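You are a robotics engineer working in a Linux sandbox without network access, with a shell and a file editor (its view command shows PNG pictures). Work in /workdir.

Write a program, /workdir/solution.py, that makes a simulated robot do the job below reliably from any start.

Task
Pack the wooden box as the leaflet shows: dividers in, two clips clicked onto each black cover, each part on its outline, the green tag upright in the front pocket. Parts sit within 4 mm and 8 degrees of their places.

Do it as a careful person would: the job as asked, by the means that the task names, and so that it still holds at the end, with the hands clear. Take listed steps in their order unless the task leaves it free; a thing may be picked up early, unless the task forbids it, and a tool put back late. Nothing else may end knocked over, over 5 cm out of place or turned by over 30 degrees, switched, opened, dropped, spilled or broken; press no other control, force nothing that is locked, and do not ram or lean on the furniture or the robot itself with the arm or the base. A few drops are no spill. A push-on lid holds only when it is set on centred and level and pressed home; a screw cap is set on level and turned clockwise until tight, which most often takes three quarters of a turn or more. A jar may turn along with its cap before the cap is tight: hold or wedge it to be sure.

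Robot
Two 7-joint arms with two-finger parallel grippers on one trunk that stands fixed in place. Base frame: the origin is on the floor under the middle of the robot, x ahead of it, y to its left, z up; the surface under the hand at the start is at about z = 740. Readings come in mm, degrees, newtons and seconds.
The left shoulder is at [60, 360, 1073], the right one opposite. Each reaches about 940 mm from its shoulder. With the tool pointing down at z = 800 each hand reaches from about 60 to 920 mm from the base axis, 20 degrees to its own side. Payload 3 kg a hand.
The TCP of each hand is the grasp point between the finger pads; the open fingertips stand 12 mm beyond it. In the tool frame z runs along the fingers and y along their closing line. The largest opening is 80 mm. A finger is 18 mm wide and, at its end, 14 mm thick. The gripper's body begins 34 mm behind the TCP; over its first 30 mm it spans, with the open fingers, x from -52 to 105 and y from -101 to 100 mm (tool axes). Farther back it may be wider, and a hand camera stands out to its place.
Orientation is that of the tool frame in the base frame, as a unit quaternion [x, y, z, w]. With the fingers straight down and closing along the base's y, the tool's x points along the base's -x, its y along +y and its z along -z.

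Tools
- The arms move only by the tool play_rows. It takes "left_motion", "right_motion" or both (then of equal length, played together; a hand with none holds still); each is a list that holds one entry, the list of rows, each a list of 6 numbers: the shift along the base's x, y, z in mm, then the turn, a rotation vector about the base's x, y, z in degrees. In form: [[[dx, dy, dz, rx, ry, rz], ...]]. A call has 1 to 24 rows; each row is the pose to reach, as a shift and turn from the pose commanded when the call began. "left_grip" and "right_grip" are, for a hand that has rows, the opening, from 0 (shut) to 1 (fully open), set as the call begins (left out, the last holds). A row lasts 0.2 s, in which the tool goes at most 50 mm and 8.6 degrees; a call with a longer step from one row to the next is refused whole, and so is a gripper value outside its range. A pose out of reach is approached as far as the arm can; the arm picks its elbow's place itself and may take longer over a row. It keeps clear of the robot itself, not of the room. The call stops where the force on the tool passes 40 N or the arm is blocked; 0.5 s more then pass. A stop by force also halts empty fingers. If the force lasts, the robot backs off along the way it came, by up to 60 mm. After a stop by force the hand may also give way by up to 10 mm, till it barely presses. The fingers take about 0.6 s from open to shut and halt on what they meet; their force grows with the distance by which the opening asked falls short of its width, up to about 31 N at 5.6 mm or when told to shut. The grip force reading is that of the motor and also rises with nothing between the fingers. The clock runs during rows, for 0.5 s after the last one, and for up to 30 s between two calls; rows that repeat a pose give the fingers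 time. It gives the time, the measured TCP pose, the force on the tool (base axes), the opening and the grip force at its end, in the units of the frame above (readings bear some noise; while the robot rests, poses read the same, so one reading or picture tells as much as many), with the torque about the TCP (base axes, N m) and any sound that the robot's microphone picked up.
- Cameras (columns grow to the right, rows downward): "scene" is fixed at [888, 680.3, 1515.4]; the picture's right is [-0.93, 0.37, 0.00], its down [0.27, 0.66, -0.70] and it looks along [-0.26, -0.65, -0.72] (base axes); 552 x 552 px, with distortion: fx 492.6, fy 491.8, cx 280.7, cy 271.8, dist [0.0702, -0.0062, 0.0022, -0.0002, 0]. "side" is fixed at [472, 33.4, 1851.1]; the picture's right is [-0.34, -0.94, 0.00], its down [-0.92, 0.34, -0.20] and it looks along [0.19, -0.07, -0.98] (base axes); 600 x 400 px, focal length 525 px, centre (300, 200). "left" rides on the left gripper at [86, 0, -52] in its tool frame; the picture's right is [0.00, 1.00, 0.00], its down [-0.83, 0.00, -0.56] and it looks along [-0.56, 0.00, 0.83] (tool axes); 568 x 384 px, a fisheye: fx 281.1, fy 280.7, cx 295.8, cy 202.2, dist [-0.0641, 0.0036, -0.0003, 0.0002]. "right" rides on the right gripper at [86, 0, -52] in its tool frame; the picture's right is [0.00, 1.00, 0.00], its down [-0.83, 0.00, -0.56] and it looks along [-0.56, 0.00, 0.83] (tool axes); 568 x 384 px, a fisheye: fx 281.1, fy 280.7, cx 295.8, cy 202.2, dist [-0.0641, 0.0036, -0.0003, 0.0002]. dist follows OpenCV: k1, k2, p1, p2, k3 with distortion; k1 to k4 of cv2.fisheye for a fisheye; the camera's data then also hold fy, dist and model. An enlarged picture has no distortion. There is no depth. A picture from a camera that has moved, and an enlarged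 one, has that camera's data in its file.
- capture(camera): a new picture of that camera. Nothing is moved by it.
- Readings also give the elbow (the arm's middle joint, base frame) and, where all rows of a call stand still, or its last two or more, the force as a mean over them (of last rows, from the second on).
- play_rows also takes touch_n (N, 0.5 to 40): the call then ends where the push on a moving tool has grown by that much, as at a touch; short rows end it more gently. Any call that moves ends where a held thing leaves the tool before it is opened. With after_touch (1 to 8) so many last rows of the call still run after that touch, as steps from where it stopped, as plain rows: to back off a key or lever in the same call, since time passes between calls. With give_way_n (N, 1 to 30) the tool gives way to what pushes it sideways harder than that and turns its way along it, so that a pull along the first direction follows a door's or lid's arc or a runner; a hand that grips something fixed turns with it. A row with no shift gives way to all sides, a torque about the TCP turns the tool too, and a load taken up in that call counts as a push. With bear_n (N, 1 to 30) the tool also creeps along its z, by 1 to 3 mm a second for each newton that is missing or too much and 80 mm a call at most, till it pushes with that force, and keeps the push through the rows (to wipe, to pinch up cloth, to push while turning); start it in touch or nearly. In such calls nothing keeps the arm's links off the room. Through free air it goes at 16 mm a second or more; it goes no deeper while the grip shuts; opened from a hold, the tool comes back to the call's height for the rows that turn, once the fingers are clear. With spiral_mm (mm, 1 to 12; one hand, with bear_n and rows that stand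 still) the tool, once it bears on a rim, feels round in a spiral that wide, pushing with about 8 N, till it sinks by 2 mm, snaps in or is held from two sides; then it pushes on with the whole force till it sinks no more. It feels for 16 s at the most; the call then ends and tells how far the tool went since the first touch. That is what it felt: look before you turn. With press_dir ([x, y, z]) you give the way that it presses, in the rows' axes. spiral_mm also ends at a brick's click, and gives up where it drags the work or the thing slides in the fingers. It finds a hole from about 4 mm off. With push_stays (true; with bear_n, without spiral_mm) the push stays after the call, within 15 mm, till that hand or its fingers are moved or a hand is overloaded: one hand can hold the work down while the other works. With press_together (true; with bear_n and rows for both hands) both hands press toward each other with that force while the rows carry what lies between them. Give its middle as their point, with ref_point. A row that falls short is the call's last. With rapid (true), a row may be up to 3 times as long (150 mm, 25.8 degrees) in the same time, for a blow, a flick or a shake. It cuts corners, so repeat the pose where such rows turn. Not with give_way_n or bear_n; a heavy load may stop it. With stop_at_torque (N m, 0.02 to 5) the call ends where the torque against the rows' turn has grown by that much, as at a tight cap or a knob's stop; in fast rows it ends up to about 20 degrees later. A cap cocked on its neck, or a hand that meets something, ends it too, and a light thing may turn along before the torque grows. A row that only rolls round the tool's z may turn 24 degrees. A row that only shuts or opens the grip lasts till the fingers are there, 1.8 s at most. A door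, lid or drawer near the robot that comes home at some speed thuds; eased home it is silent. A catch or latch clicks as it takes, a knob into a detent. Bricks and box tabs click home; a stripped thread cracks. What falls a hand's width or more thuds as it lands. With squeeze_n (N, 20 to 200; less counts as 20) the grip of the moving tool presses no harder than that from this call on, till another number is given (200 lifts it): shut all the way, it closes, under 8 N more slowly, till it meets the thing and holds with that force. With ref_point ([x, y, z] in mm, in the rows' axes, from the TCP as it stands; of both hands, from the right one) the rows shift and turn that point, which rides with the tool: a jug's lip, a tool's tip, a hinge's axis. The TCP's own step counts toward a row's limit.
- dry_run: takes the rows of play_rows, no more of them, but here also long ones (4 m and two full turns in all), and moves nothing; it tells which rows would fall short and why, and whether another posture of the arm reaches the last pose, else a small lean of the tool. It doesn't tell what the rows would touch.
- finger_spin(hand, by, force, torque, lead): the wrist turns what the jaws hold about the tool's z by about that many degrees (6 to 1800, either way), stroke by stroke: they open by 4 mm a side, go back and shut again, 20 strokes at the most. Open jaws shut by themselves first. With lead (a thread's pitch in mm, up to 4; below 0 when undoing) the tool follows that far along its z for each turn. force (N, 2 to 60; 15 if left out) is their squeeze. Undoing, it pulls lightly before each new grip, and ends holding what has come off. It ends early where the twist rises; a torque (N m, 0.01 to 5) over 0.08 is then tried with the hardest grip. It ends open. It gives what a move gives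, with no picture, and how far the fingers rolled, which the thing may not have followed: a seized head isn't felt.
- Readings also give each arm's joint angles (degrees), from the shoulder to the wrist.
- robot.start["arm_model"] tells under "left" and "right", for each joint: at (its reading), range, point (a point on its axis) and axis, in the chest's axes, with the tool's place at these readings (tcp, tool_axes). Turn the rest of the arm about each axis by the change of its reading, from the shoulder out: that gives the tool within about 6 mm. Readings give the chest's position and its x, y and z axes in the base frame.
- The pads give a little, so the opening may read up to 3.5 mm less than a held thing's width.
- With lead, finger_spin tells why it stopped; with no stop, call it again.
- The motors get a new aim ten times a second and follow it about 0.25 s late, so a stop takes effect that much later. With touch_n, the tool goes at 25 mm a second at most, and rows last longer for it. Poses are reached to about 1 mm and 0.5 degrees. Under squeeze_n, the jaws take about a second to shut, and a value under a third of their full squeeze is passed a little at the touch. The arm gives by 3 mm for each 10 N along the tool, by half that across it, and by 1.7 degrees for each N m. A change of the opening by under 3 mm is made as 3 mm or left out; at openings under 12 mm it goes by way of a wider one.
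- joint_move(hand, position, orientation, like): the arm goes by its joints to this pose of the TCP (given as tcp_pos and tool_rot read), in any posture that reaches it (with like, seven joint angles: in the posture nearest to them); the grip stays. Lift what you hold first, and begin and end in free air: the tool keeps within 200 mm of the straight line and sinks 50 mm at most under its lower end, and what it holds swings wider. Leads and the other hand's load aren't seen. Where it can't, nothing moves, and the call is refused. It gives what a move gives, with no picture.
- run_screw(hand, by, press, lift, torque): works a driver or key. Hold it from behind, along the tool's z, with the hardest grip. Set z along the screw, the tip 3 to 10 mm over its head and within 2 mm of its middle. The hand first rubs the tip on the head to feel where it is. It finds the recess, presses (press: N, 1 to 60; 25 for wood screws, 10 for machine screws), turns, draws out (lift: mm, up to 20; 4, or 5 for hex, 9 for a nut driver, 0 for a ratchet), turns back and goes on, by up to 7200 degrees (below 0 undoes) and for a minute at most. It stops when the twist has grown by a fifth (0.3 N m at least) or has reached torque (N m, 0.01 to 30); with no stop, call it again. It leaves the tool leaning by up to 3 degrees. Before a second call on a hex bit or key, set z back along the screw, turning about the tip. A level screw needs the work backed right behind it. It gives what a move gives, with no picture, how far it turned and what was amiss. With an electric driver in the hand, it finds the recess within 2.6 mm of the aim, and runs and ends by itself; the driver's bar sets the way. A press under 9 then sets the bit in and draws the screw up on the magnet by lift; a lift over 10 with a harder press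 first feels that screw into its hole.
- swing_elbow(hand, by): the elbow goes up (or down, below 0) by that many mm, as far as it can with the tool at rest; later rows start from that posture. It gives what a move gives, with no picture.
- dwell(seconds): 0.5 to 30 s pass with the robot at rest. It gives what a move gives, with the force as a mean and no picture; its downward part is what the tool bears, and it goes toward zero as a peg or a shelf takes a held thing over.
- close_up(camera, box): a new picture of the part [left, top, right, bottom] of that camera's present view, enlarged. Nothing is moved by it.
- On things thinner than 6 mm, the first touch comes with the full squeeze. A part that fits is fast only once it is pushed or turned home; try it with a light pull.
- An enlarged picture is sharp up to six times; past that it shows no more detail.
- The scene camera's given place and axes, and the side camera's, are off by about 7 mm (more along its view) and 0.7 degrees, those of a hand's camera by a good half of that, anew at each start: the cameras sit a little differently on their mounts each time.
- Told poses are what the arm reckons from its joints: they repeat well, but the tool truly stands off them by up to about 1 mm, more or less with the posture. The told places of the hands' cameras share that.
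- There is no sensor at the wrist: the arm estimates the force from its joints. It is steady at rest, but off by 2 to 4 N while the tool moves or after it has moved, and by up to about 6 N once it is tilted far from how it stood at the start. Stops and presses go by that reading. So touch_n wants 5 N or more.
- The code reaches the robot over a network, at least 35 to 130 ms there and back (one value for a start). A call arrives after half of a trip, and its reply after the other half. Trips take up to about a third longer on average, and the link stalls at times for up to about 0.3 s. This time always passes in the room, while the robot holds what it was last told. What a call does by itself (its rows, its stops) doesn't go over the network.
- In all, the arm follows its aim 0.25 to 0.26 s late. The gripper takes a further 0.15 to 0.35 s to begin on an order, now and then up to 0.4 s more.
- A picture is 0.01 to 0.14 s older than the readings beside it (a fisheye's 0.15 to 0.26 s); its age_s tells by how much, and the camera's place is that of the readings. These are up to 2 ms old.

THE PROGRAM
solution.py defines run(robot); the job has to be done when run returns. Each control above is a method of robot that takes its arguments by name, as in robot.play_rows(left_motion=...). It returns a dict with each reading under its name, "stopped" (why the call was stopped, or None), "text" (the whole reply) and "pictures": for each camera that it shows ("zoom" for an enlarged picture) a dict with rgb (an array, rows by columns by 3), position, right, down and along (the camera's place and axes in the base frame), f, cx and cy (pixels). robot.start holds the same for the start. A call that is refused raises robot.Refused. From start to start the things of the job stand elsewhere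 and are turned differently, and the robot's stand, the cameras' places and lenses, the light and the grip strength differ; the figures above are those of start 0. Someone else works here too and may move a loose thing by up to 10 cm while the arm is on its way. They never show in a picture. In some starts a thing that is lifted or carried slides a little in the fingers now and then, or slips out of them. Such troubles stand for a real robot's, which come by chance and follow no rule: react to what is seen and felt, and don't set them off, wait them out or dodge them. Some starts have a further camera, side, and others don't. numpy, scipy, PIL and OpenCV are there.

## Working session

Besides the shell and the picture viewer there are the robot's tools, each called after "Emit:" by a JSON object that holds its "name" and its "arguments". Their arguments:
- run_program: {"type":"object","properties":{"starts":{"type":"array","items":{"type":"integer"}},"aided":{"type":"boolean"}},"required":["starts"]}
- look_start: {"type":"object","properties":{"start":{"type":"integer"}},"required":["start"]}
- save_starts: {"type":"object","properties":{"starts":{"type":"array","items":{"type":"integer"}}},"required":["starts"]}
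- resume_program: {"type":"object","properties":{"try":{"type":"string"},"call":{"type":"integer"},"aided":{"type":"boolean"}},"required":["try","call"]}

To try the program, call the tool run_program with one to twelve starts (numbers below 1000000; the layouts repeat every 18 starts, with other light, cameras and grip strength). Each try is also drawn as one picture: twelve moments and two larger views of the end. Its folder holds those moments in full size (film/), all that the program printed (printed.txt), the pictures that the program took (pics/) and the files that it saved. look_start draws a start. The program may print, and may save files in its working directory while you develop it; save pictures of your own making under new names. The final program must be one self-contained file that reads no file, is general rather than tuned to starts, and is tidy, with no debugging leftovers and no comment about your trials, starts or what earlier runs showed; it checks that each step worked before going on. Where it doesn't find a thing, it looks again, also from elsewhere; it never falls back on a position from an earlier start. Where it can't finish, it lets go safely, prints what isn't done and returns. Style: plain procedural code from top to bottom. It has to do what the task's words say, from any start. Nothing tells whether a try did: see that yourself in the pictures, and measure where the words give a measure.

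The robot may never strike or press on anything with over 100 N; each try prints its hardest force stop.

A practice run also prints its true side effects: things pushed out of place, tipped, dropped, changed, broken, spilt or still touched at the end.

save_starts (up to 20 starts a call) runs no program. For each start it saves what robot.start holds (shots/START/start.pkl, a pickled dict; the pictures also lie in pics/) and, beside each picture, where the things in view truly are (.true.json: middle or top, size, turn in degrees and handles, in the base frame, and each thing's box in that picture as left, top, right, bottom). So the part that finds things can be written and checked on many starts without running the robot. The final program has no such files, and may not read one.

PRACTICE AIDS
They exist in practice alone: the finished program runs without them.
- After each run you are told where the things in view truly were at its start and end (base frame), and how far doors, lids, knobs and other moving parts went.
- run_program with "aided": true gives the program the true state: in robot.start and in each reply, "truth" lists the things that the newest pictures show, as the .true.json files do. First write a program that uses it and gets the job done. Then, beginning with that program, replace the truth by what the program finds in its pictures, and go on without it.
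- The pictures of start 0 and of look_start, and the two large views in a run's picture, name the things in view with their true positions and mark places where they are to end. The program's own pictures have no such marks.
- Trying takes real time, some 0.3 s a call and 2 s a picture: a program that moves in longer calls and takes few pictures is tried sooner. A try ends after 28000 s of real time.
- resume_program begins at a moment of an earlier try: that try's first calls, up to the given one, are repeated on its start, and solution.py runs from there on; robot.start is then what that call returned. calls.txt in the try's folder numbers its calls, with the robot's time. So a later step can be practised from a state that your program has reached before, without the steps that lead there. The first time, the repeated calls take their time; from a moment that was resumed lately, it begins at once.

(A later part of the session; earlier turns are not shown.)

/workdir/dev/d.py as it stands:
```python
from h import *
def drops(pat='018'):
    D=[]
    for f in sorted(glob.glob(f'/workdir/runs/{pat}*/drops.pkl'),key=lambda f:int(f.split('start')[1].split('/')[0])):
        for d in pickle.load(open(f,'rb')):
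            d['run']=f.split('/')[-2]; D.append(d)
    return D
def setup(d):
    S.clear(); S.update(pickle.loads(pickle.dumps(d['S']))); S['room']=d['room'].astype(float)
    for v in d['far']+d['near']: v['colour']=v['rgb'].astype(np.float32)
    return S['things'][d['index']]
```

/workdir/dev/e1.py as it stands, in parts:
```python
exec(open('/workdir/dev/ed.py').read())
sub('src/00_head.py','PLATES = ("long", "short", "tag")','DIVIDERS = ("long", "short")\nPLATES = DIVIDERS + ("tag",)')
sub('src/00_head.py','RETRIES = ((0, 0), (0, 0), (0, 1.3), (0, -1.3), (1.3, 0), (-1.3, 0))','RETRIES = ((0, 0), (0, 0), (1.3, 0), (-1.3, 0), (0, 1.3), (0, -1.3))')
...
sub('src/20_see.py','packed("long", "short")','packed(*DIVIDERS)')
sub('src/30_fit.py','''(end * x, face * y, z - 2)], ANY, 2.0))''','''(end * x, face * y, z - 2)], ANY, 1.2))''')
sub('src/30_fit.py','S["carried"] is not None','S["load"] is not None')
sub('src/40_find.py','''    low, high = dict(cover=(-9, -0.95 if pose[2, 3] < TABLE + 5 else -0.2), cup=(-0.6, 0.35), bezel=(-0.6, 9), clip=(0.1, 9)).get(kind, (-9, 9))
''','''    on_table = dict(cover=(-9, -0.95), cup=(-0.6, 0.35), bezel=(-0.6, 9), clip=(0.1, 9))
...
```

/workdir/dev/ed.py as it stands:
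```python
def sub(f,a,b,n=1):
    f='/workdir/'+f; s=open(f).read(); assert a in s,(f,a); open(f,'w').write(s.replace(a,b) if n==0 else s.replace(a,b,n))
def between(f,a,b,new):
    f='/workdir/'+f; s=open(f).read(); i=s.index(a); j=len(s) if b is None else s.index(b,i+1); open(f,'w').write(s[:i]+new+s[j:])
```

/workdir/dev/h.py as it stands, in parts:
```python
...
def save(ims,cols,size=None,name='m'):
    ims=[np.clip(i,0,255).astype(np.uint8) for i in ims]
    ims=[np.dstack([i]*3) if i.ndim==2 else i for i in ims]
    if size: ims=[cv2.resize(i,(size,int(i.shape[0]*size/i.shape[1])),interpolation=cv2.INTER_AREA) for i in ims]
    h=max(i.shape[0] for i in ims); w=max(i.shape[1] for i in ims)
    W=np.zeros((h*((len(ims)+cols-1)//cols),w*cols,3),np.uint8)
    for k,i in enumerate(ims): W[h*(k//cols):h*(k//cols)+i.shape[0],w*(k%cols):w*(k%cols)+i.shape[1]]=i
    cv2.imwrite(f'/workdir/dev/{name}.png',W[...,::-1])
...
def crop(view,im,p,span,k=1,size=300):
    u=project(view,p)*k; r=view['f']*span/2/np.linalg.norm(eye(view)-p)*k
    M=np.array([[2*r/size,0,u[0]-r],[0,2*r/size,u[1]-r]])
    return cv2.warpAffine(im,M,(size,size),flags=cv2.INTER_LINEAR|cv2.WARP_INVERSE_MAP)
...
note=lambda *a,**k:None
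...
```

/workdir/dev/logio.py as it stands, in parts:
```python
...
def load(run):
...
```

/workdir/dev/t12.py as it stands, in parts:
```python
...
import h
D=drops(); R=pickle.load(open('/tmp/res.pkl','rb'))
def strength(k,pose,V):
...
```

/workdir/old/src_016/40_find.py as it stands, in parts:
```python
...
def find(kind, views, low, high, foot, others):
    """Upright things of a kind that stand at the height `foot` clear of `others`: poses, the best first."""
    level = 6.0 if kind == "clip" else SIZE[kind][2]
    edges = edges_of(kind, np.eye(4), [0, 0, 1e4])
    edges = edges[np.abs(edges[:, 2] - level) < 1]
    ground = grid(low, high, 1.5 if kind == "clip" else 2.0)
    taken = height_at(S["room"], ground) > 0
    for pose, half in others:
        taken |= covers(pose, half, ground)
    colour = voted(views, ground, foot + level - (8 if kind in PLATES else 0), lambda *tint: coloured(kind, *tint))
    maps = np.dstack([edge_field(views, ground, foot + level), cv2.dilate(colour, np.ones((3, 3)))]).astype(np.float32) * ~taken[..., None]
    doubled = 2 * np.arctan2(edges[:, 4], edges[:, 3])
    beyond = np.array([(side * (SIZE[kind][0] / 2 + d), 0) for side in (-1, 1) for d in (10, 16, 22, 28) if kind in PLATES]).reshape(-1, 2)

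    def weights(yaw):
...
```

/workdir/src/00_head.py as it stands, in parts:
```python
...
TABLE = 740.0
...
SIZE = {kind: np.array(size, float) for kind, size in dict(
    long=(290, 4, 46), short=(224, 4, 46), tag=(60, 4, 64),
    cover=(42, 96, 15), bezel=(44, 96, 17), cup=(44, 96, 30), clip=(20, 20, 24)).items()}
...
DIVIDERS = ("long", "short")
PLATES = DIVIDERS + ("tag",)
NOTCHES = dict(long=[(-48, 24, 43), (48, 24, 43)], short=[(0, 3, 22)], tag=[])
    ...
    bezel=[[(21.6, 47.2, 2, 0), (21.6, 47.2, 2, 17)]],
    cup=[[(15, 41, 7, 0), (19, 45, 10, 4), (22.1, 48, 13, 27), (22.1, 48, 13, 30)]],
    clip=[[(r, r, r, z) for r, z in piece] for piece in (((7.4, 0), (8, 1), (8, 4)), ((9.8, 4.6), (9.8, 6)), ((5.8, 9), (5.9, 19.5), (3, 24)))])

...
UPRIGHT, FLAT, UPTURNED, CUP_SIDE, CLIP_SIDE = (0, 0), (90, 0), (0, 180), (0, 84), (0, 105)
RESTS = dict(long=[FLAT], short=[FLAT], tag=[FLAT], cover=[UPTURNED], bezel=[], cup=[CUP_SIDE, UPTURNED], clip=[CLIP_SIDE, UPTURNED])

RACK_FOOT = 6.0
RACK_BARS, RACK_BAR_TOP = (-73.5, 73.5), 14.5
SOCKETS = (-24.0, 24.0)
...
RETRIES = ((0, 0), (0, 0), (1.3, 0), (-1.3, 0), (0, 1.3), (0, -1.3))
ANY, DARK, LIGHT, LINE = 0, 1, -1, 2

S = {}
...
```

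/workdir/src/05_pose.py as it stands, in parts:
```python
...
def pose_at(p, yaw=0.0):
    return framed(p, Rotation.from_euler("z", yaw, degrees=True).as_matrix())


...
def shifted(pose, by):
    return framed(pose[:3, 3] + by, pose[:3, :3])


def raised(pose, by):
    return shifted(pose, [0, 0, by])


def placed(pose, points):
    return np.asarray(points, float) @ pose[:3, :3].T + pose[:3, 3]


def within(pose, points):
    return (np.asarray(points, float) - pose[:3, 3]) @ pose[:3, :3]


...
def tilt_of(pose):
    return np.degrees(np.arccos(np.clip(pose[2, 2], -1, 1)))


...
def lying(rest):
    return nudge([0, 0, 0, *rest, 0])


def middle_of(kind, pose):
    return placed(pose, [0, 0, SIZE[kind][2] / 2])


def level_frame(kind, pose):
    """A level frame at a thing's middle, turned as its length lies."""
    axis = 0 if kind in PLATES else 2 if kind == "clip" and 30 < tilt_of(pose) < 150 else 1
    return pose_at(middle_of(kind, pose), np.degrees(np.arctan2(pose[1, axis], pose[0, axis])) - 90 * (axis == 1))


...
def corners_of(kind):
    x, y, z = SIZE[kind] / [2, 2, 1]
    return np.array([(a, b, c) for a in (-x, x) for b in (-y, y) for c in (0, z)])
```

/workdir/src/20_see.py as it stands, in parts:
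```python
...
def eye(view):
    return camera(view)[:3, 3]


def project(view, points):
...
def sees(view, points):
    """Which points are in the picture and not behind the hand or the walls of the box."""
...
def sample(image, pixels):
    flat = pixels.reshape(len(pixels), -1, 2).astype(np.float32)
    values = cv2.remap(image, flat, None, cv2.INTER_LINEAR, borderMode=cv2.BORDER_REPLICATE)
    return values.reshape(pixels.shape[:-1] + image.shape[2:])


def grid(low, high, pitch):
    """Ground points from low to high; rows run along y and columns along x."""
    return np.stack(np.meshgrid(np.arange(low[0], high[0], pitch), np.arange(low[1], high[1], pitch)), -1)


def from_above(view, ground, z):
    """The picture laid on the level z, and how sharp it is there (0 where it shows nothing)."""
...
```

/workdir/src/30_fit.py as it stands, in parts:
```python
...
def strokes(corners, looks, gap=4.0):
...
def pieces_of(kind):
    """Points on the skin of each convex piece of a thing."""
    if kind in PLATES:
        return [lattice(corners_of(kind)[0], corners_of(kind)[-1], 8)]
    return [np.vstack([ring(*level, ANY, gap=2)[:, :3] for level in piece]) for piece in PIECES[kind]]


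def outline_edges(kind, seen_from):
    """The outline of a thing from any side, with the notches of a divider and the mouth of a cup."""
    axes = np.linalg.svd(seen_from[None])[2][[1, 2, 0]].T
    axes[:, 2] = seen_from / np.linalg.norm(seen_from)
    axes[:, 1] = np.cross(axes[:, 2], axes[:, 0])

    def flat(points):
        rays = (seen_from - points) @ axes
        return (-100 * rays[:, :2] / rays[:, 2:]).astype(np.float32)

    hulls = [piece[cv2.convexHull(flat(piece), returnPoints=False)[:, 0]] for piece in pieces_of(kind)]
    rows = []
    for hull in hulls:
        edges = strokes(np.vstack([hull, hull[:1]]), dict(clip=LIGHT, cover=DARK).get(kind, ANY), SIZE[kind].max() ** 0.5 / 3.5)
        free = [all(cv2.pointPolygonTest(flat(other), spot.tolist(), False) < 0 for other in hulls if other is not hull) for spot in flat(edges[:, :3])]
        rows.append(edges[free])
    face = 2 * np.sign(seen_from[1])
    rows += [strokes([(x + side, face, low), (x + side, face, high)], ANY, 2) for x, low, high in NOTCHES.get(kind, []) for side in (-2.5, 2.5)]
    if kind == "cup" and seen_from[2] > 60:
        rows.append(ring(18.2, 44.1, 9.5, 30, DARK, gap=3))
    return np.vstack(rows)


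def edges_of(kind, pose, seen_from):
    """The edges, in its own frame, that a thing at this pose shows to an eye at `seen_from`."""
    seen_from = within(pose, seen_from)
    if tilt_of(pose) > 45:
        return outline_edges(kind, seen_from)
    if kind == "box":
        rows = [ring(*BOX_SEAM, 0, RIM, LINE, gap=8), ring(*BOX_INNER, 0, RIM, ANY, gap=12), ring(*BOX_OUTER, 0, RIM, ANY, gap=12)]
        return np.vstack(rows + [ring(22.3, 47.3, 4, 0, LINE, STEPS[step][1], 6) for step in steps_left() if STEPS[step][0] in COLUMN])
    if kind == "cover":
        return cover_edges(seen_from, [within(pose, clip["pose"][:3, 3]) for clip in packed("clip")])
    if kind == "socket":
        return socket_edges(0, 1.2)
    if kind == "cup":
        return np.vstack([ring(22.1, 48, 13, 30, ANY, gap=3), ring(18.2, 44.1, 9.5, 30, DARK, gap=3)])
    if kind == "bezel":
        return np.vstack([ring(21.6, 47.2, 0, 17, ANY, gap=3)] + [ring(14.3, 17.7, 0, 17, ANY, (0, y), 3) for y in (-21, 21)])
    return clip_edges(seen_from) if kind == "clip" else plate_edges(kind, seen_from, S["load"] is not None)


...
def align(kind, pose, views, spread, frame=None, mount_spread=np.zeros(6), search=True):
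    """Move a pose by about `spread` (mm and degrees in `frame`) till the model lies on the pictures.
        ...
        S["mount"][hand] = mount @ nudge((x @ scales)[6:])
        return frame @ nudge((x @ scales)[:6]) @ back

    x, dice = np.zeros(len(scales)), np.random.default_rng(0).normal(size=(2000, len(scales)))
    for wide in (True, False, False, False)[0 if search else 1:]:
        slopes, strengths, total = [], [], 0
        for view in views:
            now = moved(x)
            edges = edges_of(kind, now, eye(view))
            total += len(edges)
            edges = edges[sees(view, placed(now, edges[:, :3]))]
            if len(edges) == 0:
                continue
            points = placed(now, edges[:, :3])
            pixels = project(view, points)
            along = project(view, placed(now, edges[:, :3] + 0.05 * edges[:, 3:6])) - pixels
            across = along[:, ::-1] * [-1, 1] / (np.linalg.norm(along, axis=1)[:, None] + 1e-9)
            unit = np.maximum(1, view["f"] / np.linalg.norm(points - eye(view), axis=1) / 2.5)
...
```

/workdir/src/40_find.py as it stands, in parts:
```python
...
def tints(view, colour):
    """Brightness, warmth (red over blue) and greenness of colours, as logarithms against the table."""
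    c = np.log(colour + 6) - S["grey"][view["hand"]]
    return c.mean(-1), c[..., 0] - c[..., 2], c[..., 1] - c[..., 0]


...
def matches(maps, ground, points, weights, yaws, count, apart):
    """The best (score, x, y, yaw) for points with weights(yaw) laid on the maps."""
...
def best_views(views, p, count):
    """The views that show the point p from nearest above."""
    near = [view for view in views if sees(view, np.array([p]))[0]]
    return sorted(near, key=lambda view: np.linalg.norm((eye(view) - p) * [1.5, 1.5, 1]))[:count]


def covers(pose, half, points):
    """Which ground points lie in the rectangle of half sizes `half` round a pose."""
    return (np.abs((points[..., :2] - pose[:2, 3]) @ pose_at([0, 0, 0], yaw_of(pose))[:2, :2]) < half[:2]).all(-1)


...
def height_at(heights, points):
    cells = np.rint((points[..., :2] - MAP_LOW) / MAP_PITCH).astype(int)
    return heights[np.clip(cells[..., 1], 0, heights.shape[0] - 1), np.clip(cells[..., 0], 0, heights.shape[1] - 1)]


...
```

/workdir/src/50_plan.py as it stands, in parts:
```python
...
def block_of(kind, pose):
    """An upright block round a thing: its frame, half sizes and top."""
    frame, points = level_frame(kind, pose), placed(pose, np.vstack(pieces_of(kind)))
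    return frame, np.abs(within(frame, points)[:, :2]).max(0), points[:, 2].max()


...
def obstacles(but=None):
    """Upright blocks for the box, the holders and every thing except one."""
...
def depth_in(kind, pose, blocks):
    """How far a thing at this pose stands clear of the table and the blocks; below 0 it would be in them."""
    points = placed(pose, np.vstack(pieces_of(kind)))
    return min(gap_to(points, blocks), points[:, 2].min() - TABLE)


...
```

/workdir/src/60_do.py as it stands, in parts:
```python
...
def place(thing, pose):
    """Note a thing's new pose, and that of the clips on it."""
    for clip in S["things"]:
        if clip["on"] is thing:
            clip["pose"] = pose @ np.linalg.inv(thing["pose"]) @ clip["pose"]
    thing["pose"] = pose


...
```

```bash
cd /workdir/dev && cat > t13.py <<'E'
from d import *
D=drops()
def like(k,v):
    light,warm,green=tints(v,cv2.GaussianBlur(v['colour'],(0,0),0.8))
    T=dict(cup=(-0.06,-0.01,0.045,0.03),clip=(0.03,-0.04,0.07,0.025),bezel=(-0.03,-0.02,0.06,0.03))
    if k in T:
        a,b,sa,sb=T[k]; return np.exp(-0.7*(((warm-a)/sa)**2+((green-b)/sb)**2))*(light>-1.3)
    if k in DIVIDERS: return np.clip((-(green+0.33*warm)-0.045)/0.04,0,1)*(warm>0.25)
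    if k=='tag': return np.clip(green/0.3,0,1)*(warm>-0.4)
    return np.clip((-light-0.5)/0.6,0,1)*(warm<0.2)
ims=[]
for i,w,j in eval(sys.argv[1]):
    d=D[i]; setup(d); v=d[w][j]; c=np.array(d['t']['centre']); sp=SIZE[d['kind']].max()*1.2+(60 if w=='near' else 150)
    ims+=[crop(v,255*(v['colour']/255)**0.75,c,sp,size=240),crop(v,255*like(d['kind'],v).astype(np.float32),c,sp,size=240)]
save(ims,6)
E
python t13.py "[(34,'far',0),(34,'near',0),(53,'far',2),(3,'far',1),(11,'far',2),(11,'near',2),(1,'far',0),(62,'far',2),(76,'far',2),(10,'far',2),(54,'far',2),(13,'near',1)]"
```

```text
(no output)
```

View /workdir/dev/m.png

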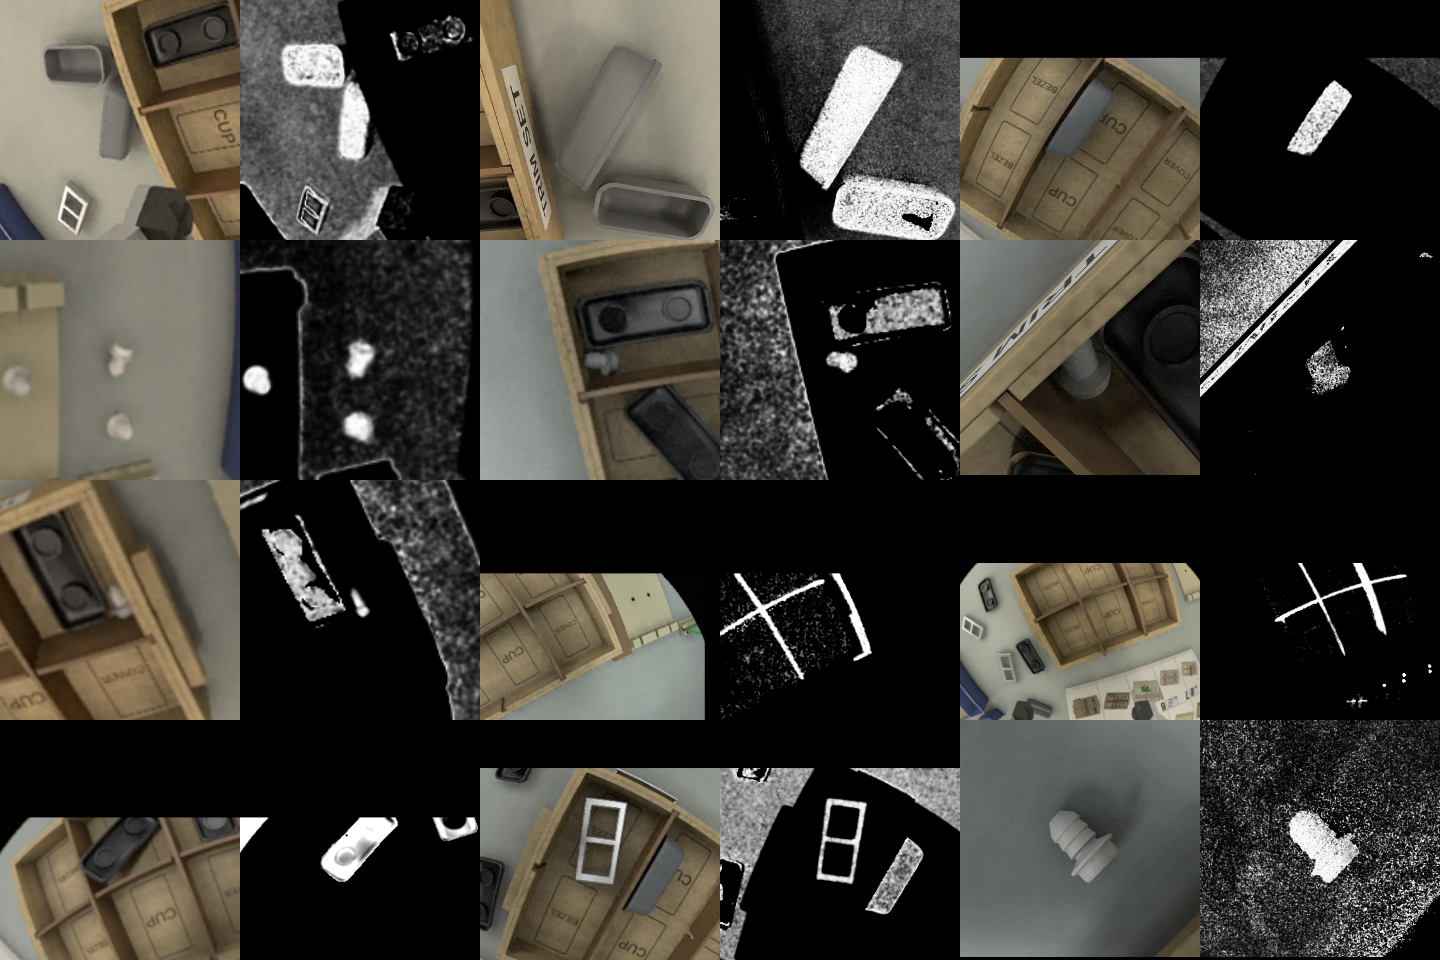

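```bash
cd /workdir && cat > /tmp/e.py <<'E'
import sys; sys.path.insert(0,'/workdir/dev')
from ed import *
import shutil
shutil.copy('/workdir/old/src_016/40_find.py','/workdir/src/40_find.py')
sub('src/40_find.py','''    level = 6.0 if kind == "clip" else SIZE[kind][2]
    edges = edges_of(kind, np.eye(4), [0, 0, 1e4])
    edges = edges[np.abs(edges[:, 2] - level) < 1]
''','''    edges = edges_of(kind, np.eye(4), [0, 0, 1e4])
    level = np.median(edges[:, 2])
    edges = edges[np.abs(edges[:, 2] - level) < 0.8]
''')
sub('src/00_head.py','[[(15, 41, 7, 0), (19, 45, 10, 4), (22.1, 48, 13, 27), (22.1, 48, 13, 30)]]','[[(14, 39.5, 7, 0), (17, 43.5, 10, 3.5), (22.1, 47.7, 14, 25.5), (22.1, 47.7, 14, 30)]]')
sub('src/00_head.py','(((7.4, 0), (8, 1), (8, 4)), ((9.8, 4.6), (9.8, 6)), ((5.8, 9), (5.9, 19.5), (3, 24)))','(((7.6, 0), (8, 4.5)), ((9.8, 5.2), (9.8, 6.4)), ((5.4, 8), (5.9, 19.5), (2.8, 24)))')
sub('src/00_head.py','cover=[UPTURNED], bezel=[]','cover=[], bezel=[]')
sub('src/00_head.py','RACK_FOOT = 6.0\n','''# The ranges of brightness, warmth and rosiness, against the table, that each material shows.
BROWN = ((-2.0, 1.0), (0.25, 0.9), (0.068, 0.2))
MATERIAL = dict(long=BROWN, short=BROWN, tag=((-2.0, 1.0), (-0.4, 0.5), (-1.5, -0.1)), cover=((-9.0, -0.5), (-0.15, 0.18), (-0.1, 0.3)),
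                cup=((-1.6, 1.0), (-0.16, -0.015), (0.015, 0.08)), bezel=((-1.2, 2.0), (-0.13, 0.08), (0.014, 0.08)),
                clip=((-1.4, 2.0), (-0.03, 0.13), (0.015, 0.08)))

RACK_FOOT = 6.0
''')
between('src/30_fit.py','def outline_edges(','def edges_of(','''def outline_edges(kind, seen_from):
    """The outline of a thing from any side, with the notches of a divider."""
    axes = Rotation.align_vectors([seen_from], [[0, 0, 1]])[0].as_matrix()

    def flat(points):
        rays = (points - seen_from) @ axes
        return (-100 * rays[:, :2] / rays[:, 2:]).astype(np.float32)

    hulls = [piece[cv2.convexHull(flat(piece), returnPoints=False)[:, 0]] for piece in pieces_of(kind)]
    rows = []
    for hull in hulls:
        edges = strokes(np.vstack([hull, hull[:1]]), LIGHT, SIZE[kind].max() ** 0.5 / 3.5)
        others = [flat(other) for other in hulls if other is not hull]
        rows.append(edges[[all(cv2.pointPolygonTest(other, spot, True) < -0.3 for other in others) for spot in flat(edges[:, :3]).tolist()]])
    if abs(seen_from[1]) > np.hypot(seen_from[0], seen_from[2]):
        for x, low, high in NOTCHES.get(kind, []):
            side = 2.5 * np.sign(seen_from[1])
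            rows += [strokes([(x + side, 0, low), (x + side, 0, high)], LIGHT, 2), strokes([(x - side, 0, high), (x - side, 0, low)], LIGHT, 2)]
    return np.vstack(rows)


''')
sub('src/30_fit.py','''    if tilt_of(pose) > 45:
        return outline_edges(kind, seen_from)
''','')
sub('src/30_fit.py','''            edges = edges_of(kind, now, eye(view))
''','''            edges = outline_edges(kind, within(now, eye(view))) if "mask" in view else edges_of(kind, now, eye(view))
''')
open('/workdir/src/45_fallen.py','w').write('''
# ------------------------------------------------------------------ finding things that have fallen

def mask_of(kind, view):
    """A view whose picture is light where it shows the material of this kind of thing."""
    light, warm, green = tints(view, cv2.GaussianBlur(view["colour"], (0, 0), 0.8 if "model" in view else 1.6))
    like = 200.0
    for value, (low, high), soft in zip((light, warm, -green - warm / 3), MATERIAL[kind], (0.3, 0.05, 0.02)):
        like = like * np.clip(0.5 + np.minimum(value - low, high - value) / soft, 0, 1)
    return dict(view, mask=True, colour=(40 + like[..., None]).astype(np.float32))


def beside_outline(kind, pose, seen_from, gap):
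    """Points `gap` mm inside and outside a thing's outline as seen from a place."""
    edges = outline_edges(kind, within(pose, seen_from))
    points = placed(pose, edges[:, :3])
    out = np.cross(edges[:, 3:6] @ pose[:3, :3].T, seen_from - points)
    out *= gap / (np.linalg.norm(out, axis=1)[:, None] + 1e-9)
    return points - out, points + out


def agreement(kind, pose, masks):
    """How well the outline of a thing at this pose parts its material from the rest, from 0 to 1."""
    steps, total = [], 0
    for mask in masks:
        inner, outer = beside_outline(kind, pose, eye(mask), 1.5)
        step = sample(mask["colour"], project(mask, np.array([inner, outer])))[..., 0]
        steps += list((step[0] - step[1])[sees(mask, outer)] / 200)
        total += len(outer)
    return sum(steps) / max(len(steps), 0.5 * total)


def rough_poses(kind, rest, masks, ground, taken):
    """Scores and poses, at any height, for a thing that rests in this way, the best first."""
    start = raised(lying(rest), -placed(lying(rest), np.vstack(pieces_of(kind)))[:, 2].min())
    start = shifted(start, middle_of(kind, start) * [-1, -1, 0])
    inner, outer = (beside_outline(kind, start, np.array([0, 0, 1e4]), gap)[side] for side, gap in enumerate((2, 4)))
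    weights = np.r_[np.ones(len(inner)), -np.ones(len(outer))][:, None] / len(inner)
    step = 180 if kind == "clip" and rest != CLIP_SIDE else 500 / SIZE[kind].max()
    yaws, found = np.arange(0, 180 if rest in (UPRIGHT, UPTURNED) else 360, step), []
    for foot in TABLE + np.arange(0, 70, 8):
        laid = [from_above(mask, ground, foot + np.median(inner[:, 2])) for mask in masks]
        like = sum(colour[..., 0] * sharp for colour, sharp in laid) / (sum(sharp for _, sharp in laid) + 1e-4)
        like = np.clip(like - 40, 0, 200) / 200 * ~taken
        for score, x, y, yaw in matches(like[..., None], ground, np.vstack([inner, outer])[:, :2], lambda yaw: weights, yaws, 4, 15):
            found.append((score, pose_at([x, y, foot], yaw) @ start))
    return sorted(found, key=lambda option: -option[0])


def fit_freely(kind, pose, masks):
    """Fit a thing that may lean in any way to the masks."""
    lean = min(14, 1200 / SIZE[kind].max())
    for share in (1, 0.6, 0.25):
        spread = share * np.array([4, 4, 6, *((14, lean) if kind in PLATES else (lean, 14)), lean / 2])
        pose = align(kind, pose, masks, spread, level_frame(kind, pose))[0]
    return pose


def find_anyhow(thing, views, low, high):
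    """Where the views show a thing between two corners, however it lies: agreements and poses, the best first."""
    kind, blocks = thing["kind"], obstacles(but=thing)
    masks = [mask_of(kind, view) for view in views]
    ground = grid(low - SIZE[kind].max() / 2, high + SIZE[kind].max() / 2, 1.5 if kind == "clip" else 2.0)
    taken = height_at(S["room"], ground) > 0
    for other in S["things"]:
        if other is not thing and MATERIAL[other["kind"]] == MATERIAL[kind]:
            frame, half, _ = block_of(other["kind"], other["pose"])
            taken |= covers(frame, half + 2, ground)
    found = []
    for rest in [UPRIGHT] + RESTS[kind]:
        tried = []
        for score, pose in rough_poses(kind, rest, masks, ground, taken):
            middle, near = middle_of(kind, pose), best_views(masks, middle_of(kind, pose), 3)
            if near and len(tried) < 4 and score > 0.15 and all(np.linalg.norm(middle - other) > 12 for other in tried):
                tried.append(middle)
                pose = fit_freely(kind, pose, near)
                note("anyhow", rest, score, middle, agreement(kind, pose, near), middle_of(kind, pose), tilt_of(pose), depth_in(kind, pose, blocks))
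                if -14 < depth_in(kind, pose, blocks) < 10:
                    found.append((agreement(kind, pose, near), pose))
    return sorted(found, key=lambda option: -option[0])

''')
E
python /tmp/e.py; cd dev; OMP_NUM_THREADS=1 python t10.py "[3,20,1,11,71,21,34,53,10,66,69,18,47,81,9,48,62,56,76,54,7,0]"
```

```text
numpy/_core/fromnumeric.py:3860: RuntimeWarning: Mean of empty slice.
  return _methods._mean(a, axis=axis, dtype=dtype,
numpy/_core/_methods.py:144: RuntimeWarning: invalid value encountered in scalar divide
  ret = ret.dtype.type(ret / rcount)
numpy/_core/fromnumeric.py:3860: RuntimeWarning: Mean of empty slice.
  return _methods._mean(a, axis=axis, dtype=dtype,
numpy/_core/_methods.py:144: RuntimeWarning: invalid value encountered in scalar divide
  ret = ret.dtype.type(ret / rcount)
multiprocessing.pool.RemoteTraceback: 
"""
Traceback (most recent call last):
  File "/workdir/dev/t10.py", line 12, in one
    F=h.find_anyhow(thing,V,m-r,m+r); res[name]=F
  File "/workdir/src/45_fallen.py", line 72, in find_anyhow
    for score, pose in rough_poses(kind, rest, masks, ground, taken):
                       ~~~~~~~~~~~^^^^^^^^^^^^^^^^^^^^^^^^^^^^^^^^^^
  File "/workdir/src/45_fallen.py", line 45, in rough_poses
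    for score, x, y, yaw in matches(like[..., None], ground, np.vstack([inner, outer])[:, :2], lambda yaw: weights, yaws, 4, 15):
                            ~~~~~~~^^^^^^^^^^^^^^^^^^^^^^^^^^^^^^^^^^^^^^^^^^^^^^^^^^^^^^^^^^^^^^^^^^^^^^^^^^^^^^^^^^^^^^^^^^^^^
  File "/workdir/src/40_find.py", line 47, in matches
    half = int(np.linalg.norm(points, axis=1).max() / pitch) + 2
               ~~~~~~~~~~~~~~~~~~~~~~~~~~~~~~~~~~^^
ValueError: zero-size array to reduction operation maximum which has no identity
"""

The above exception was the direct cause of the following exception:

Traceback (most recent call last):
  File "/workdir/dev/t10.py", line 26, in <module>
    for i,(o,res) in zip(I,P.imap(one,I)):
                     ~~~^^^^^^^^^^^^^^^^^
ValueError: zero-size array to reduction operation maximum which has no identity
```

```bash
cd /workdir && sed -i 's|return (-100 \* rays\[:, :2\] / rays\[:, 2:\])|return (-np.linalg.norm(seen_from) * rays[:, :2] / rays[:, 2:])|' src/30_fit.py && cd dev; OMP_NUM_THREADS=1 python t10.py "[3,20,1,11,71,21,34,53,10,66,69,18,47,81,9,48,62,56,76,54,7,0]" 2>&1 | tail -24
```

```text
3 clip tilt 105 z 748: far rank [0] q0.59 e1.9 tilt107 wrong 0.37 | near rank [0] q0.60 e0.5 tilt105 wrong 0.45 | 5s
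20 clip tilt 105 z 754: far rank [2] q0.61 e3.5 tilt138 wrong 0.79 |BAD near rank [0] q0.50 e0.7 tilt104 wrong 0.39 |BAD 5s
1 clip tilt 105 z 758: far rank [0] q0.53 e5.4 tilt100 wrong 0.49 | near rank [0] q0.43 e8.0 tilt7 wrong 0.43 |BAD 5s
11 clip tilt 65 z 762: far rank [0] q0.64 e3.9 tilt149 wrong 0.64 | near rank [0] q0.50 e10.2 tilt176 wrong 0.50 |BAD 5s
71 clip tilt 177 z 771: far rank [0] q0.47 e6.6 tilt167 wrong 0.45 | near rank [0] q0.53 e1.8 tilt174 wrong 0.42 |BAD 5s
21 clip tilt 0 z 772: far rank [0] q0.51 e6.5 tilt7 wrong 0.50 | near rank [0] q0.34 e10.4 tilt123 wrong 0.34 |BAD 5s
34 cup tilt 84 z 759: far rank [0] q0.44 e8.9 tilt64 wrong 0.35 | near rank [0] q0.67 e4.3 tilt87 wrong 0.41 |BAD 9s
53 cup tilt 84 z 769: far rank [0] q0.52 e5.4 tilt82 wrong 0.36 | near rank [0] q0.51 e4.3 tilt75 wrong 0.38 |BAD 9s
10 cover tilt 28 z 781: far rank [0] q0.69 e4.5 tilt38 wrong 0.00 | near rank [0] q0.66 e4.2 tilt24 wrong 0.34 |BAD 3s
66 cup tilt 34 z 787: far rank [0] q0.71 e9.2 tilt132 wrong 0.71 | near rank [0] q0.68 e2.9 tilt35 wrong 0.49 | 9s
69 cover tilt 0 z 805: far rank [0] q0.75 e4.2 tilt21 wrong 0.00 | near rank [0] q0.94 e0.9 tilt5 wrong 0.00 | 3s
18 tag tilt 90 z 753: far rank [0] q0.76 e3.8 tilt114 wrong 0.00 | near rank [0] q1.00 e1.2 tilt88 wrong 0.00 | 5s
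47 tag tilt 90 z 748: far rank [0] q0.80 e2.6 tilt87 wrong 0.00 | near rank [0] q1.00 e1.8 tilt90 wrong 0.31 | 5s
81 tag tilt 91 z 813: far rank [0] q0.72 e2.8 tilt86 wrong 0.52 | near rank [0] q0.94 e1.8 tilt89 wrong 0.65 | 4s
9 tag tilt 0 z 830: far rank [0] q0.98 e3.0 tilt1 wrong 0.62 | near rank [0] q1.00 e0.9 tilt0 wrong 0.40 | 5s
48 long tilt 90 z 762: far rank [0] q0.79 e0.9 tilt94 wrong 0.52 | near rank [0] q0.77 e2.6 tilt93 wrong 0.57 | 24s
62 short tilt 90 z 742: far rank [0] q0.70 e2.0 tilt89 wrong 0.58 | near rank [0] q0.65 e2.9 tilt83 wrong 0.63 | 15s
56 short tilt 0 z 783: far rank [0] q0.78 e1.9 tilt4 wrong 0.38 | near rank [0] q0.52 e4.4 tilt3 wrong 0.46 |BAD 16s
76 short tilt 8 z 806: far rank [1] q0.66 e4.1 tilt7 wrong 0.84 |BAD near rank [0] q0.90 e19.6 tilt0 wrong 0.43 |BAD 14s
54 bezel tilt 0 z 758: far rank [0] q0.68 e3.1 tilt9 wrong 0.45 | near rank [0] q0.66 e3.8 tilt2 wrong 0.30 |BAD 2s
7 bezel tilt 0 z 748: far rank [3] q0.42 e5.6 tilt12 wrong 0.77 |BAD near rank [0] q0.75 e2.2 tilt7 wrong 0.38 | 2s
0 cover tilt 0 z 747: far rank [0] q0.72 e1.1 tilt1 wrong 0.00 | near rank [0] q0.79 e1.3 tilt0 wrong 0.00 | 3s
```

```bash
cd /workdir/dev && cat > t11.py <<'E'
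from d import *
D=drops(*sys.argv[4:5]); R=pickle.load(open('/tmp/res.pkl','rb')); ims=[]; which=sys.argv[2] if len(sys.argv)>2 else 'near'
for i in eval(sys.argv[1]):
    d=D[i]; setup(d); k=d['kind']; F=R[i][which]; c=np.array(d['t']['centre'])
    for v in d[which]:
        m=mask_of(k,v)['colour']; im=255*(v['colour']/255)**0.75*0.7; im[...,2:]+=(m-40)*0.5
        im=np.ascontiguousarray(np.clip(cv2.resize(im,None,fx=2,fy=2,interpolation=cv2.INTER_CUBIC),0,255).astype(np.uint8))
        if F:
            pose=F[0][1]; e=outline_edges(k,within(pose,eye(v))); P=placed(pose,e[:,:3]); P=P[sees(v,P)]
            for u in project(v,P): cv2.circle(im,tuple(np.rint(((u+0.5)*2-0.5)*16).astype(int).tolist()),30,(255,255,0),-1,cv2.LINE_AA,4)
        im=crop(v,im,c,SIZE[k].max()*1.3+20 if which=='near' else 350,k=2,size=int(sys.argv[3]) if len(sys.argv)>3 else 250); cv2.putText(im,'%d %.2f'%(i,F[0][0] if F else 0),(3,14),0,0.5,(255,255,0)); ims.append(im)
save(ims,6)
E
python t11.py "[20,21,1,11,34,53,56,76]"
```

```text
(no output)
```

View /workdir/dev/m.png

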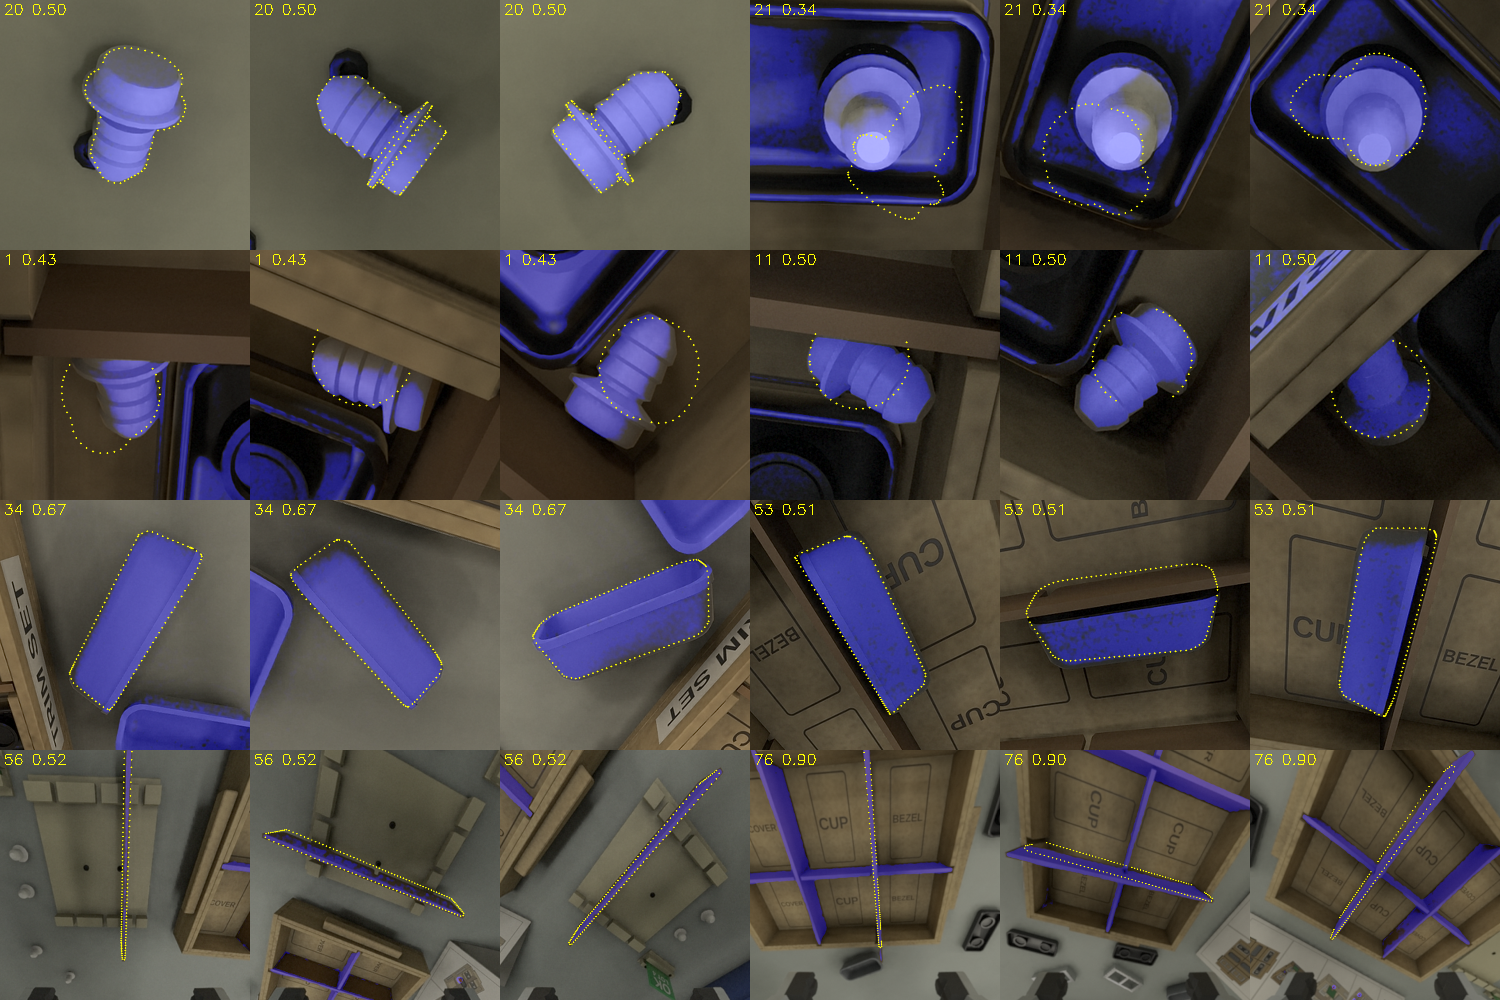

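```bash
cd /workdir && cat > /tmp/e.py <<'E'
import sys; sys.path.insert(0,'/workdir/dev')
from ed import *
sub('src/00_head.py','(((7.6, 0), (8, 4.5)), ((9.8, 5.2), (9.8, 6.4)), ((5.4, 8), (5.9, 19.5), (2.8, 24)))','(((7.6, 0), (8, 6)), ((9.8, 5), (9.8, 6.4)), ((5, 5), (5.9, 11), (5.9, 19.5), (2.8, 24)))')
sub('src/00_head.py','(-0.03, 0.13), (0.015, 0.08)','(-0.03, 0.19), (0.013, 0.08)')
sub('src/30_fit.py','strokes(np.vstack([hull, hull[:1]]), LIGHT,','strokes(np.vstack([hull, hull[:1]]), ANY,')
sub('src/30_fit.py','(x + side, 0, high)], LIGHT, 2), strokes([(x - side, 0, high), (x - side, 0, low)], LIGHT, 2)','(x + side, 0, high)], ANY, 2), strokes([(x - side, 0, high), (x - side, 0, low)], ANY, 2)')
sub('src/30_fit.py','if "mask" in view else','if "marked" in view else')
open('/workdir/src/45_fallen.py','w').write('''
# ------------------------------------------------------------------ finding things that have fallen

def marked(kind, view):
    """A view with a fourth colour, which marks the material of this kind of thing. It is fitted by outlines."""
    light, warm, green = tints(view, cv2.GaussianBlur(view["colour"], (0, 0), 0.8 if "model" in view else 1.6))
    mark = MARK
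    for value, (low, high), soft in zip((light, warm, -green - warm / 3), MATERIAL[kind], (0.3, 0.05, 0.02)):
        mark = mark * np.clip(0.5 + np.minimum(value - low, high - value) / soft, 0, 1)
    return dict(view, marked=True, colour=np.dstack([view["colour"], mark]).astype(np.float32))


def beside_outline(kind, pose, seen_from, gap):
    """Points `gap` mm inside and outside a thing's outline as seen from a place."""
    edges = outline_edges(kind, within(pose, seen_from))
    points = placed(pose, edges[:, :3])
    out = np.cross(edges[:, 3:6] @ pose[:3, :3].T, seen_from - points)
    out *= gap / (np.linalg.norm(out, axis=1)[:, None] + 1e-9)
    return points - out, points + out


def agreement(kind, pose, views):
    """How well the outline of a thing at this pose parts its material from the rest, up to 1."""
    steps, total = [], 0
    for view in views:
        inner, outer = beside_outline(kind, pose, eye(view), 1.5)
        marks = sample(view["colour"], project(view, np.array([inner, outer])))[..., 3] / MARK
        steps += list((marks[0] - marks[1] / 2)[sees(view, outer)])
        total += len(outer)
    return sum(steps) / max(len(steps), 0.6 * total)


def rough_poses(kind, rest, views, ground, taken):
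    """Scores and poses, at any height, for a thing that rests in this way, the best first."""
    start = raised(lying(rest), -placed(lying(rest), np.vstack(pieces_of(kind)))[:, 2].min())
    start = shifted(start, middle_of(kind, start) * [-1, -1, 0])
    inner, outer = (beside_outline(kind, start, np.array([0, 0, 1e4]), gap)[side] for side, gap in enumerate((2, 4)))
    weights = np.r_[np.ones(len(inner)), -np.ones(len(outer)) / 2][:, None] / len(inner)
    step = 180 if kind == "clip" and rest != CLIP_SIDE else 500 / SIZE[kind].max()
    yaws, found = np.arange(0, 180 if rest in (UPRIGHT, UPTURNED) else 360, step), []
    for foot in TABLE + np.arange(0, 70, 8):
        laid = [from_above(view, ground, foot + np.median(inner[:, 2])) for view in views]
        marks = sum(colour[..., 3] * sharp for colour, sharp in laid) / (sum(sharp for _, sharp in laid) + 1e-4) / MARK * ~taken
        for some in np.array_split(yaws, min(len(yaws), 6)):
            for score, x, y, yaw in matches(marks[..., None], ground, np.vstack([inner, outer])[:, :2], lambda yaw: weights, some, 3, 15):
                found.append((score, pose_at([x, y, foot], yaw) @ start))
    return sorted(found, key=lambda option: -option[0])


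def fit_freely(kind, pose, views):
    """Fit a thing that may lean in any way to marked views: how well it fits, up to 1, and its pose."""
    lean = min(14, 1600 / SIZE[kind].max())
    for share in (1, 0.6, 0.25):
        spread = share * np.array([4, 4, 6, *((14, lean) if kind in PLATES else (lean, 14)), lean / 2])
        pose, quality, shown = align(kind, pose, views, spread, level_frame(kind, pose))
    return (quality * min(1, shown / 0.6) + agreement(kind, pose, views)) / 2, pose


def find_anyhow(thing, views, low, high):
    """Where the views show a thing between two corners, however it lies: scores and poses, the best first."""
    kind, blocks = thing["kind"], obstacles(but=thing)
    views = [marked(kind, view) for view in views]
    ground = grid(low - SIZE[kind].max() / 2, high + SIZE[kind].max() / 2, 1.5 if kind == "clip" else 2.0)
    taken = height_at(S["room"], ground) > 0
    for other in S["things"]:
        if other is not thing and MATERIAL[other["kind"]] == MATERIAL[kind]:
            frame, half, _ = block_of(other["kind"], other["pose"])
            taken |= covers(frame, half + 2, ground)
    found = []
    for rest in [UPRIGHT] + RESTS[kind]:
        tried = []
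        for score, pose in rough_poses(kind, rest, views, ground, taken):
            corners = placed(pose, corners_of(kind))
            if len(tried) == 10 or score < 0.2:
                break
            near = best_views(views, middle_of(kind, pose), 3)
            if near and depth_in(kind, pose, blocks) < 14 and all(np.abs(corners - other).max() > 10 for other in tried):
                tried.append(corners)
                found.append(fit_freely(kind, pose, near))
                note("anyhow", rest, score, middle_of(kind, pose), found[-1][0], middle_of(kind, found[-1][1]), tilt_of(found[-1][1]), depth_in(kind, found[-1][1], blocks))
    return sorted((option for option in found if -14 < depth_in(kind, option[1], blocks) < 8), key=lambda option: -option[0])

''')
sub('src/00_head.py','ANY, DARK,','MARK = 50.0\nANY, DARK,')
sub('dev/t11.py',"m=mask_of(k,v)['colour']","m=marked(k,v)['colour'][...,3:]*4+40")
E
python /tmp/e.py; cd dev; OMP_NUM_THREADS=1 python t10.py "[3,20,1,11,71,21,34,53,10,66,69,18,47,81,9,48,62,56,76,54,7,0]" 2>&1 | tail -24
```

```text
3 clip tilt 105 z 748: far rank [0] q0.66 e2.7 tilt104 wrong 0.53 | near rank [0] q0.87 e0.5 tilt105 wrong 0.50 | 9s
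20 clip tilt 105 z 754: far rank [1] q0.65 e1.3 tilt101 wrong 0.76 |BAD near rank [0] q0.74 e1.0 tilt106 wrong 0.48 | 9s
1 clip tilt 105 z 758: far rank [0] q0.76 e1.4 tilt99 wrong 0.61 | near rank [0] q0.67 e0.9 tilt105 wrong 0.52 | 10s
11 clip tilt 65 z 762: far rank [0] q0.69 e7.7 tilt141 wrong 0.69 | near rank [0] q0.54 e10.0 tilt168 wrong 0.54 |BAD 11s
71 clip tilt 177 z 771: far rank [0] q0.71 e1.1 tilt160 wrong 0.71 | near rank [0] q0.87 e1.1 tilt178 wrong 0.75 | 10s
21 clip tilt 0 z 772: far rank [0] q0.81 e2.2 tilt0 wrong 0.78 | near rank [0] q0.66 e1.1 tilt1 wrong 0.62 | 10s
34 cup tilt 84 z 759: far rank [0] q0.60 e1.6 tilt83 wrong 0.46 | near rank [0] q0.59 e1.0 tilt86 wrong 0.44 | 19s
53 cup tilt 84 z 769: far rank [0] q0.56 e8.0 tilt82 wrong 0.45 | near rank [0] q0.46 e0.8 tilt81 wrong 0.38 |BAD 19s
10 cover tilt 28 z 781: far rank [0] q0.69 e6.9 tilt27 wrong 0.52 | near rank [0] q0.63 e4.3 tilt24 wrong 0.45 |BAD 6s
66 cup tilt 34 z 787: far rank [0] q0.64 e4.9 tilt145 wrong 0.64 | near rank [0] q0.62 e1.3 tilt34 wrong 0.60 | 20s
69 cover tilt 0 z 805: far rank [0] q0.72 e1.6 tilt1 wrong 0.51 | near rank [0] q0.86 e0.4 tilt3 wrong 0.64 | 6s
18 tag tilt 90 z 753: far rank [0] q0.74 e2.8 tilt74 wrong 0.72 | near rank [0] q0.83 e0.8 tilt89 wrong 0.43 | 12s
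47 tag tilt 90 z 748: far rank [0] q0.84 e0.7 tilt89 wrong 0.49 | near rank [0] q0.85 e1.5 tilt89 wrong 0.43 | 13s
81 tag tilt 91 z 813: far rank [0] q0.79 e1.3 tilt88 wrong 0.53 | near rank [0] q0.90 e0.8 tilt88 wrong 0.62 | 10s
9 tag tilt 0 z 830: far rank [0] q0.94 e2.0 tilt1 wrong 0.68 | near rank [0] q0.97 e0.6 tilt0 wrong 0.60 | 12s
48 long tilt 90 z 762: far rank [0] q0.85 e0.9 tilt94 wrong 0.65 | near rank [0] q0.78 e0.1 tilt82 wrong 0.65 | 35s
62 short tilt 90 z 742: far rank [3] q0.52 e2.3 tilt86 wrong 0.79 |BAD near rank [0] q0.54 e1.4 tilt89 wrong 0.50 |BAD 24s
56 short tilt 0 z 783: far rank [0] q0.75 e1.6 tilt1 wrong 0.38 | near rank [0] q0.65 e1.4 tilt0 wrong 0.56 | 24s
76 short tilt 8 z 806: far rank [1] q0.78 e1.8 tilt7 wrong 0.84 |BAD near rank [0] q0.95 e18.2 tilt3 wrong 0.69 |BAD 24s
54 bezel tilt 0 z 758: far rank [0] q0.67 e3.8 tilt5 wrong 0.39 | near rank [0] q0.67 e2.1 tilt3 wrong 0.39 | 6s
7 bezel tilt 0 z 748: far rank [] wrong 0.74 |BAD near rank [0] q0.67 e2.5 tilt0 wrong 0.34 | 5s
0 cover tilt 0 z 747: far rank [0] q0.83 e1.0 tilt11 wrong 0.52 | near rank [0] q0.84 e0.9 tilt3 wrong 0.29 | 6s
```

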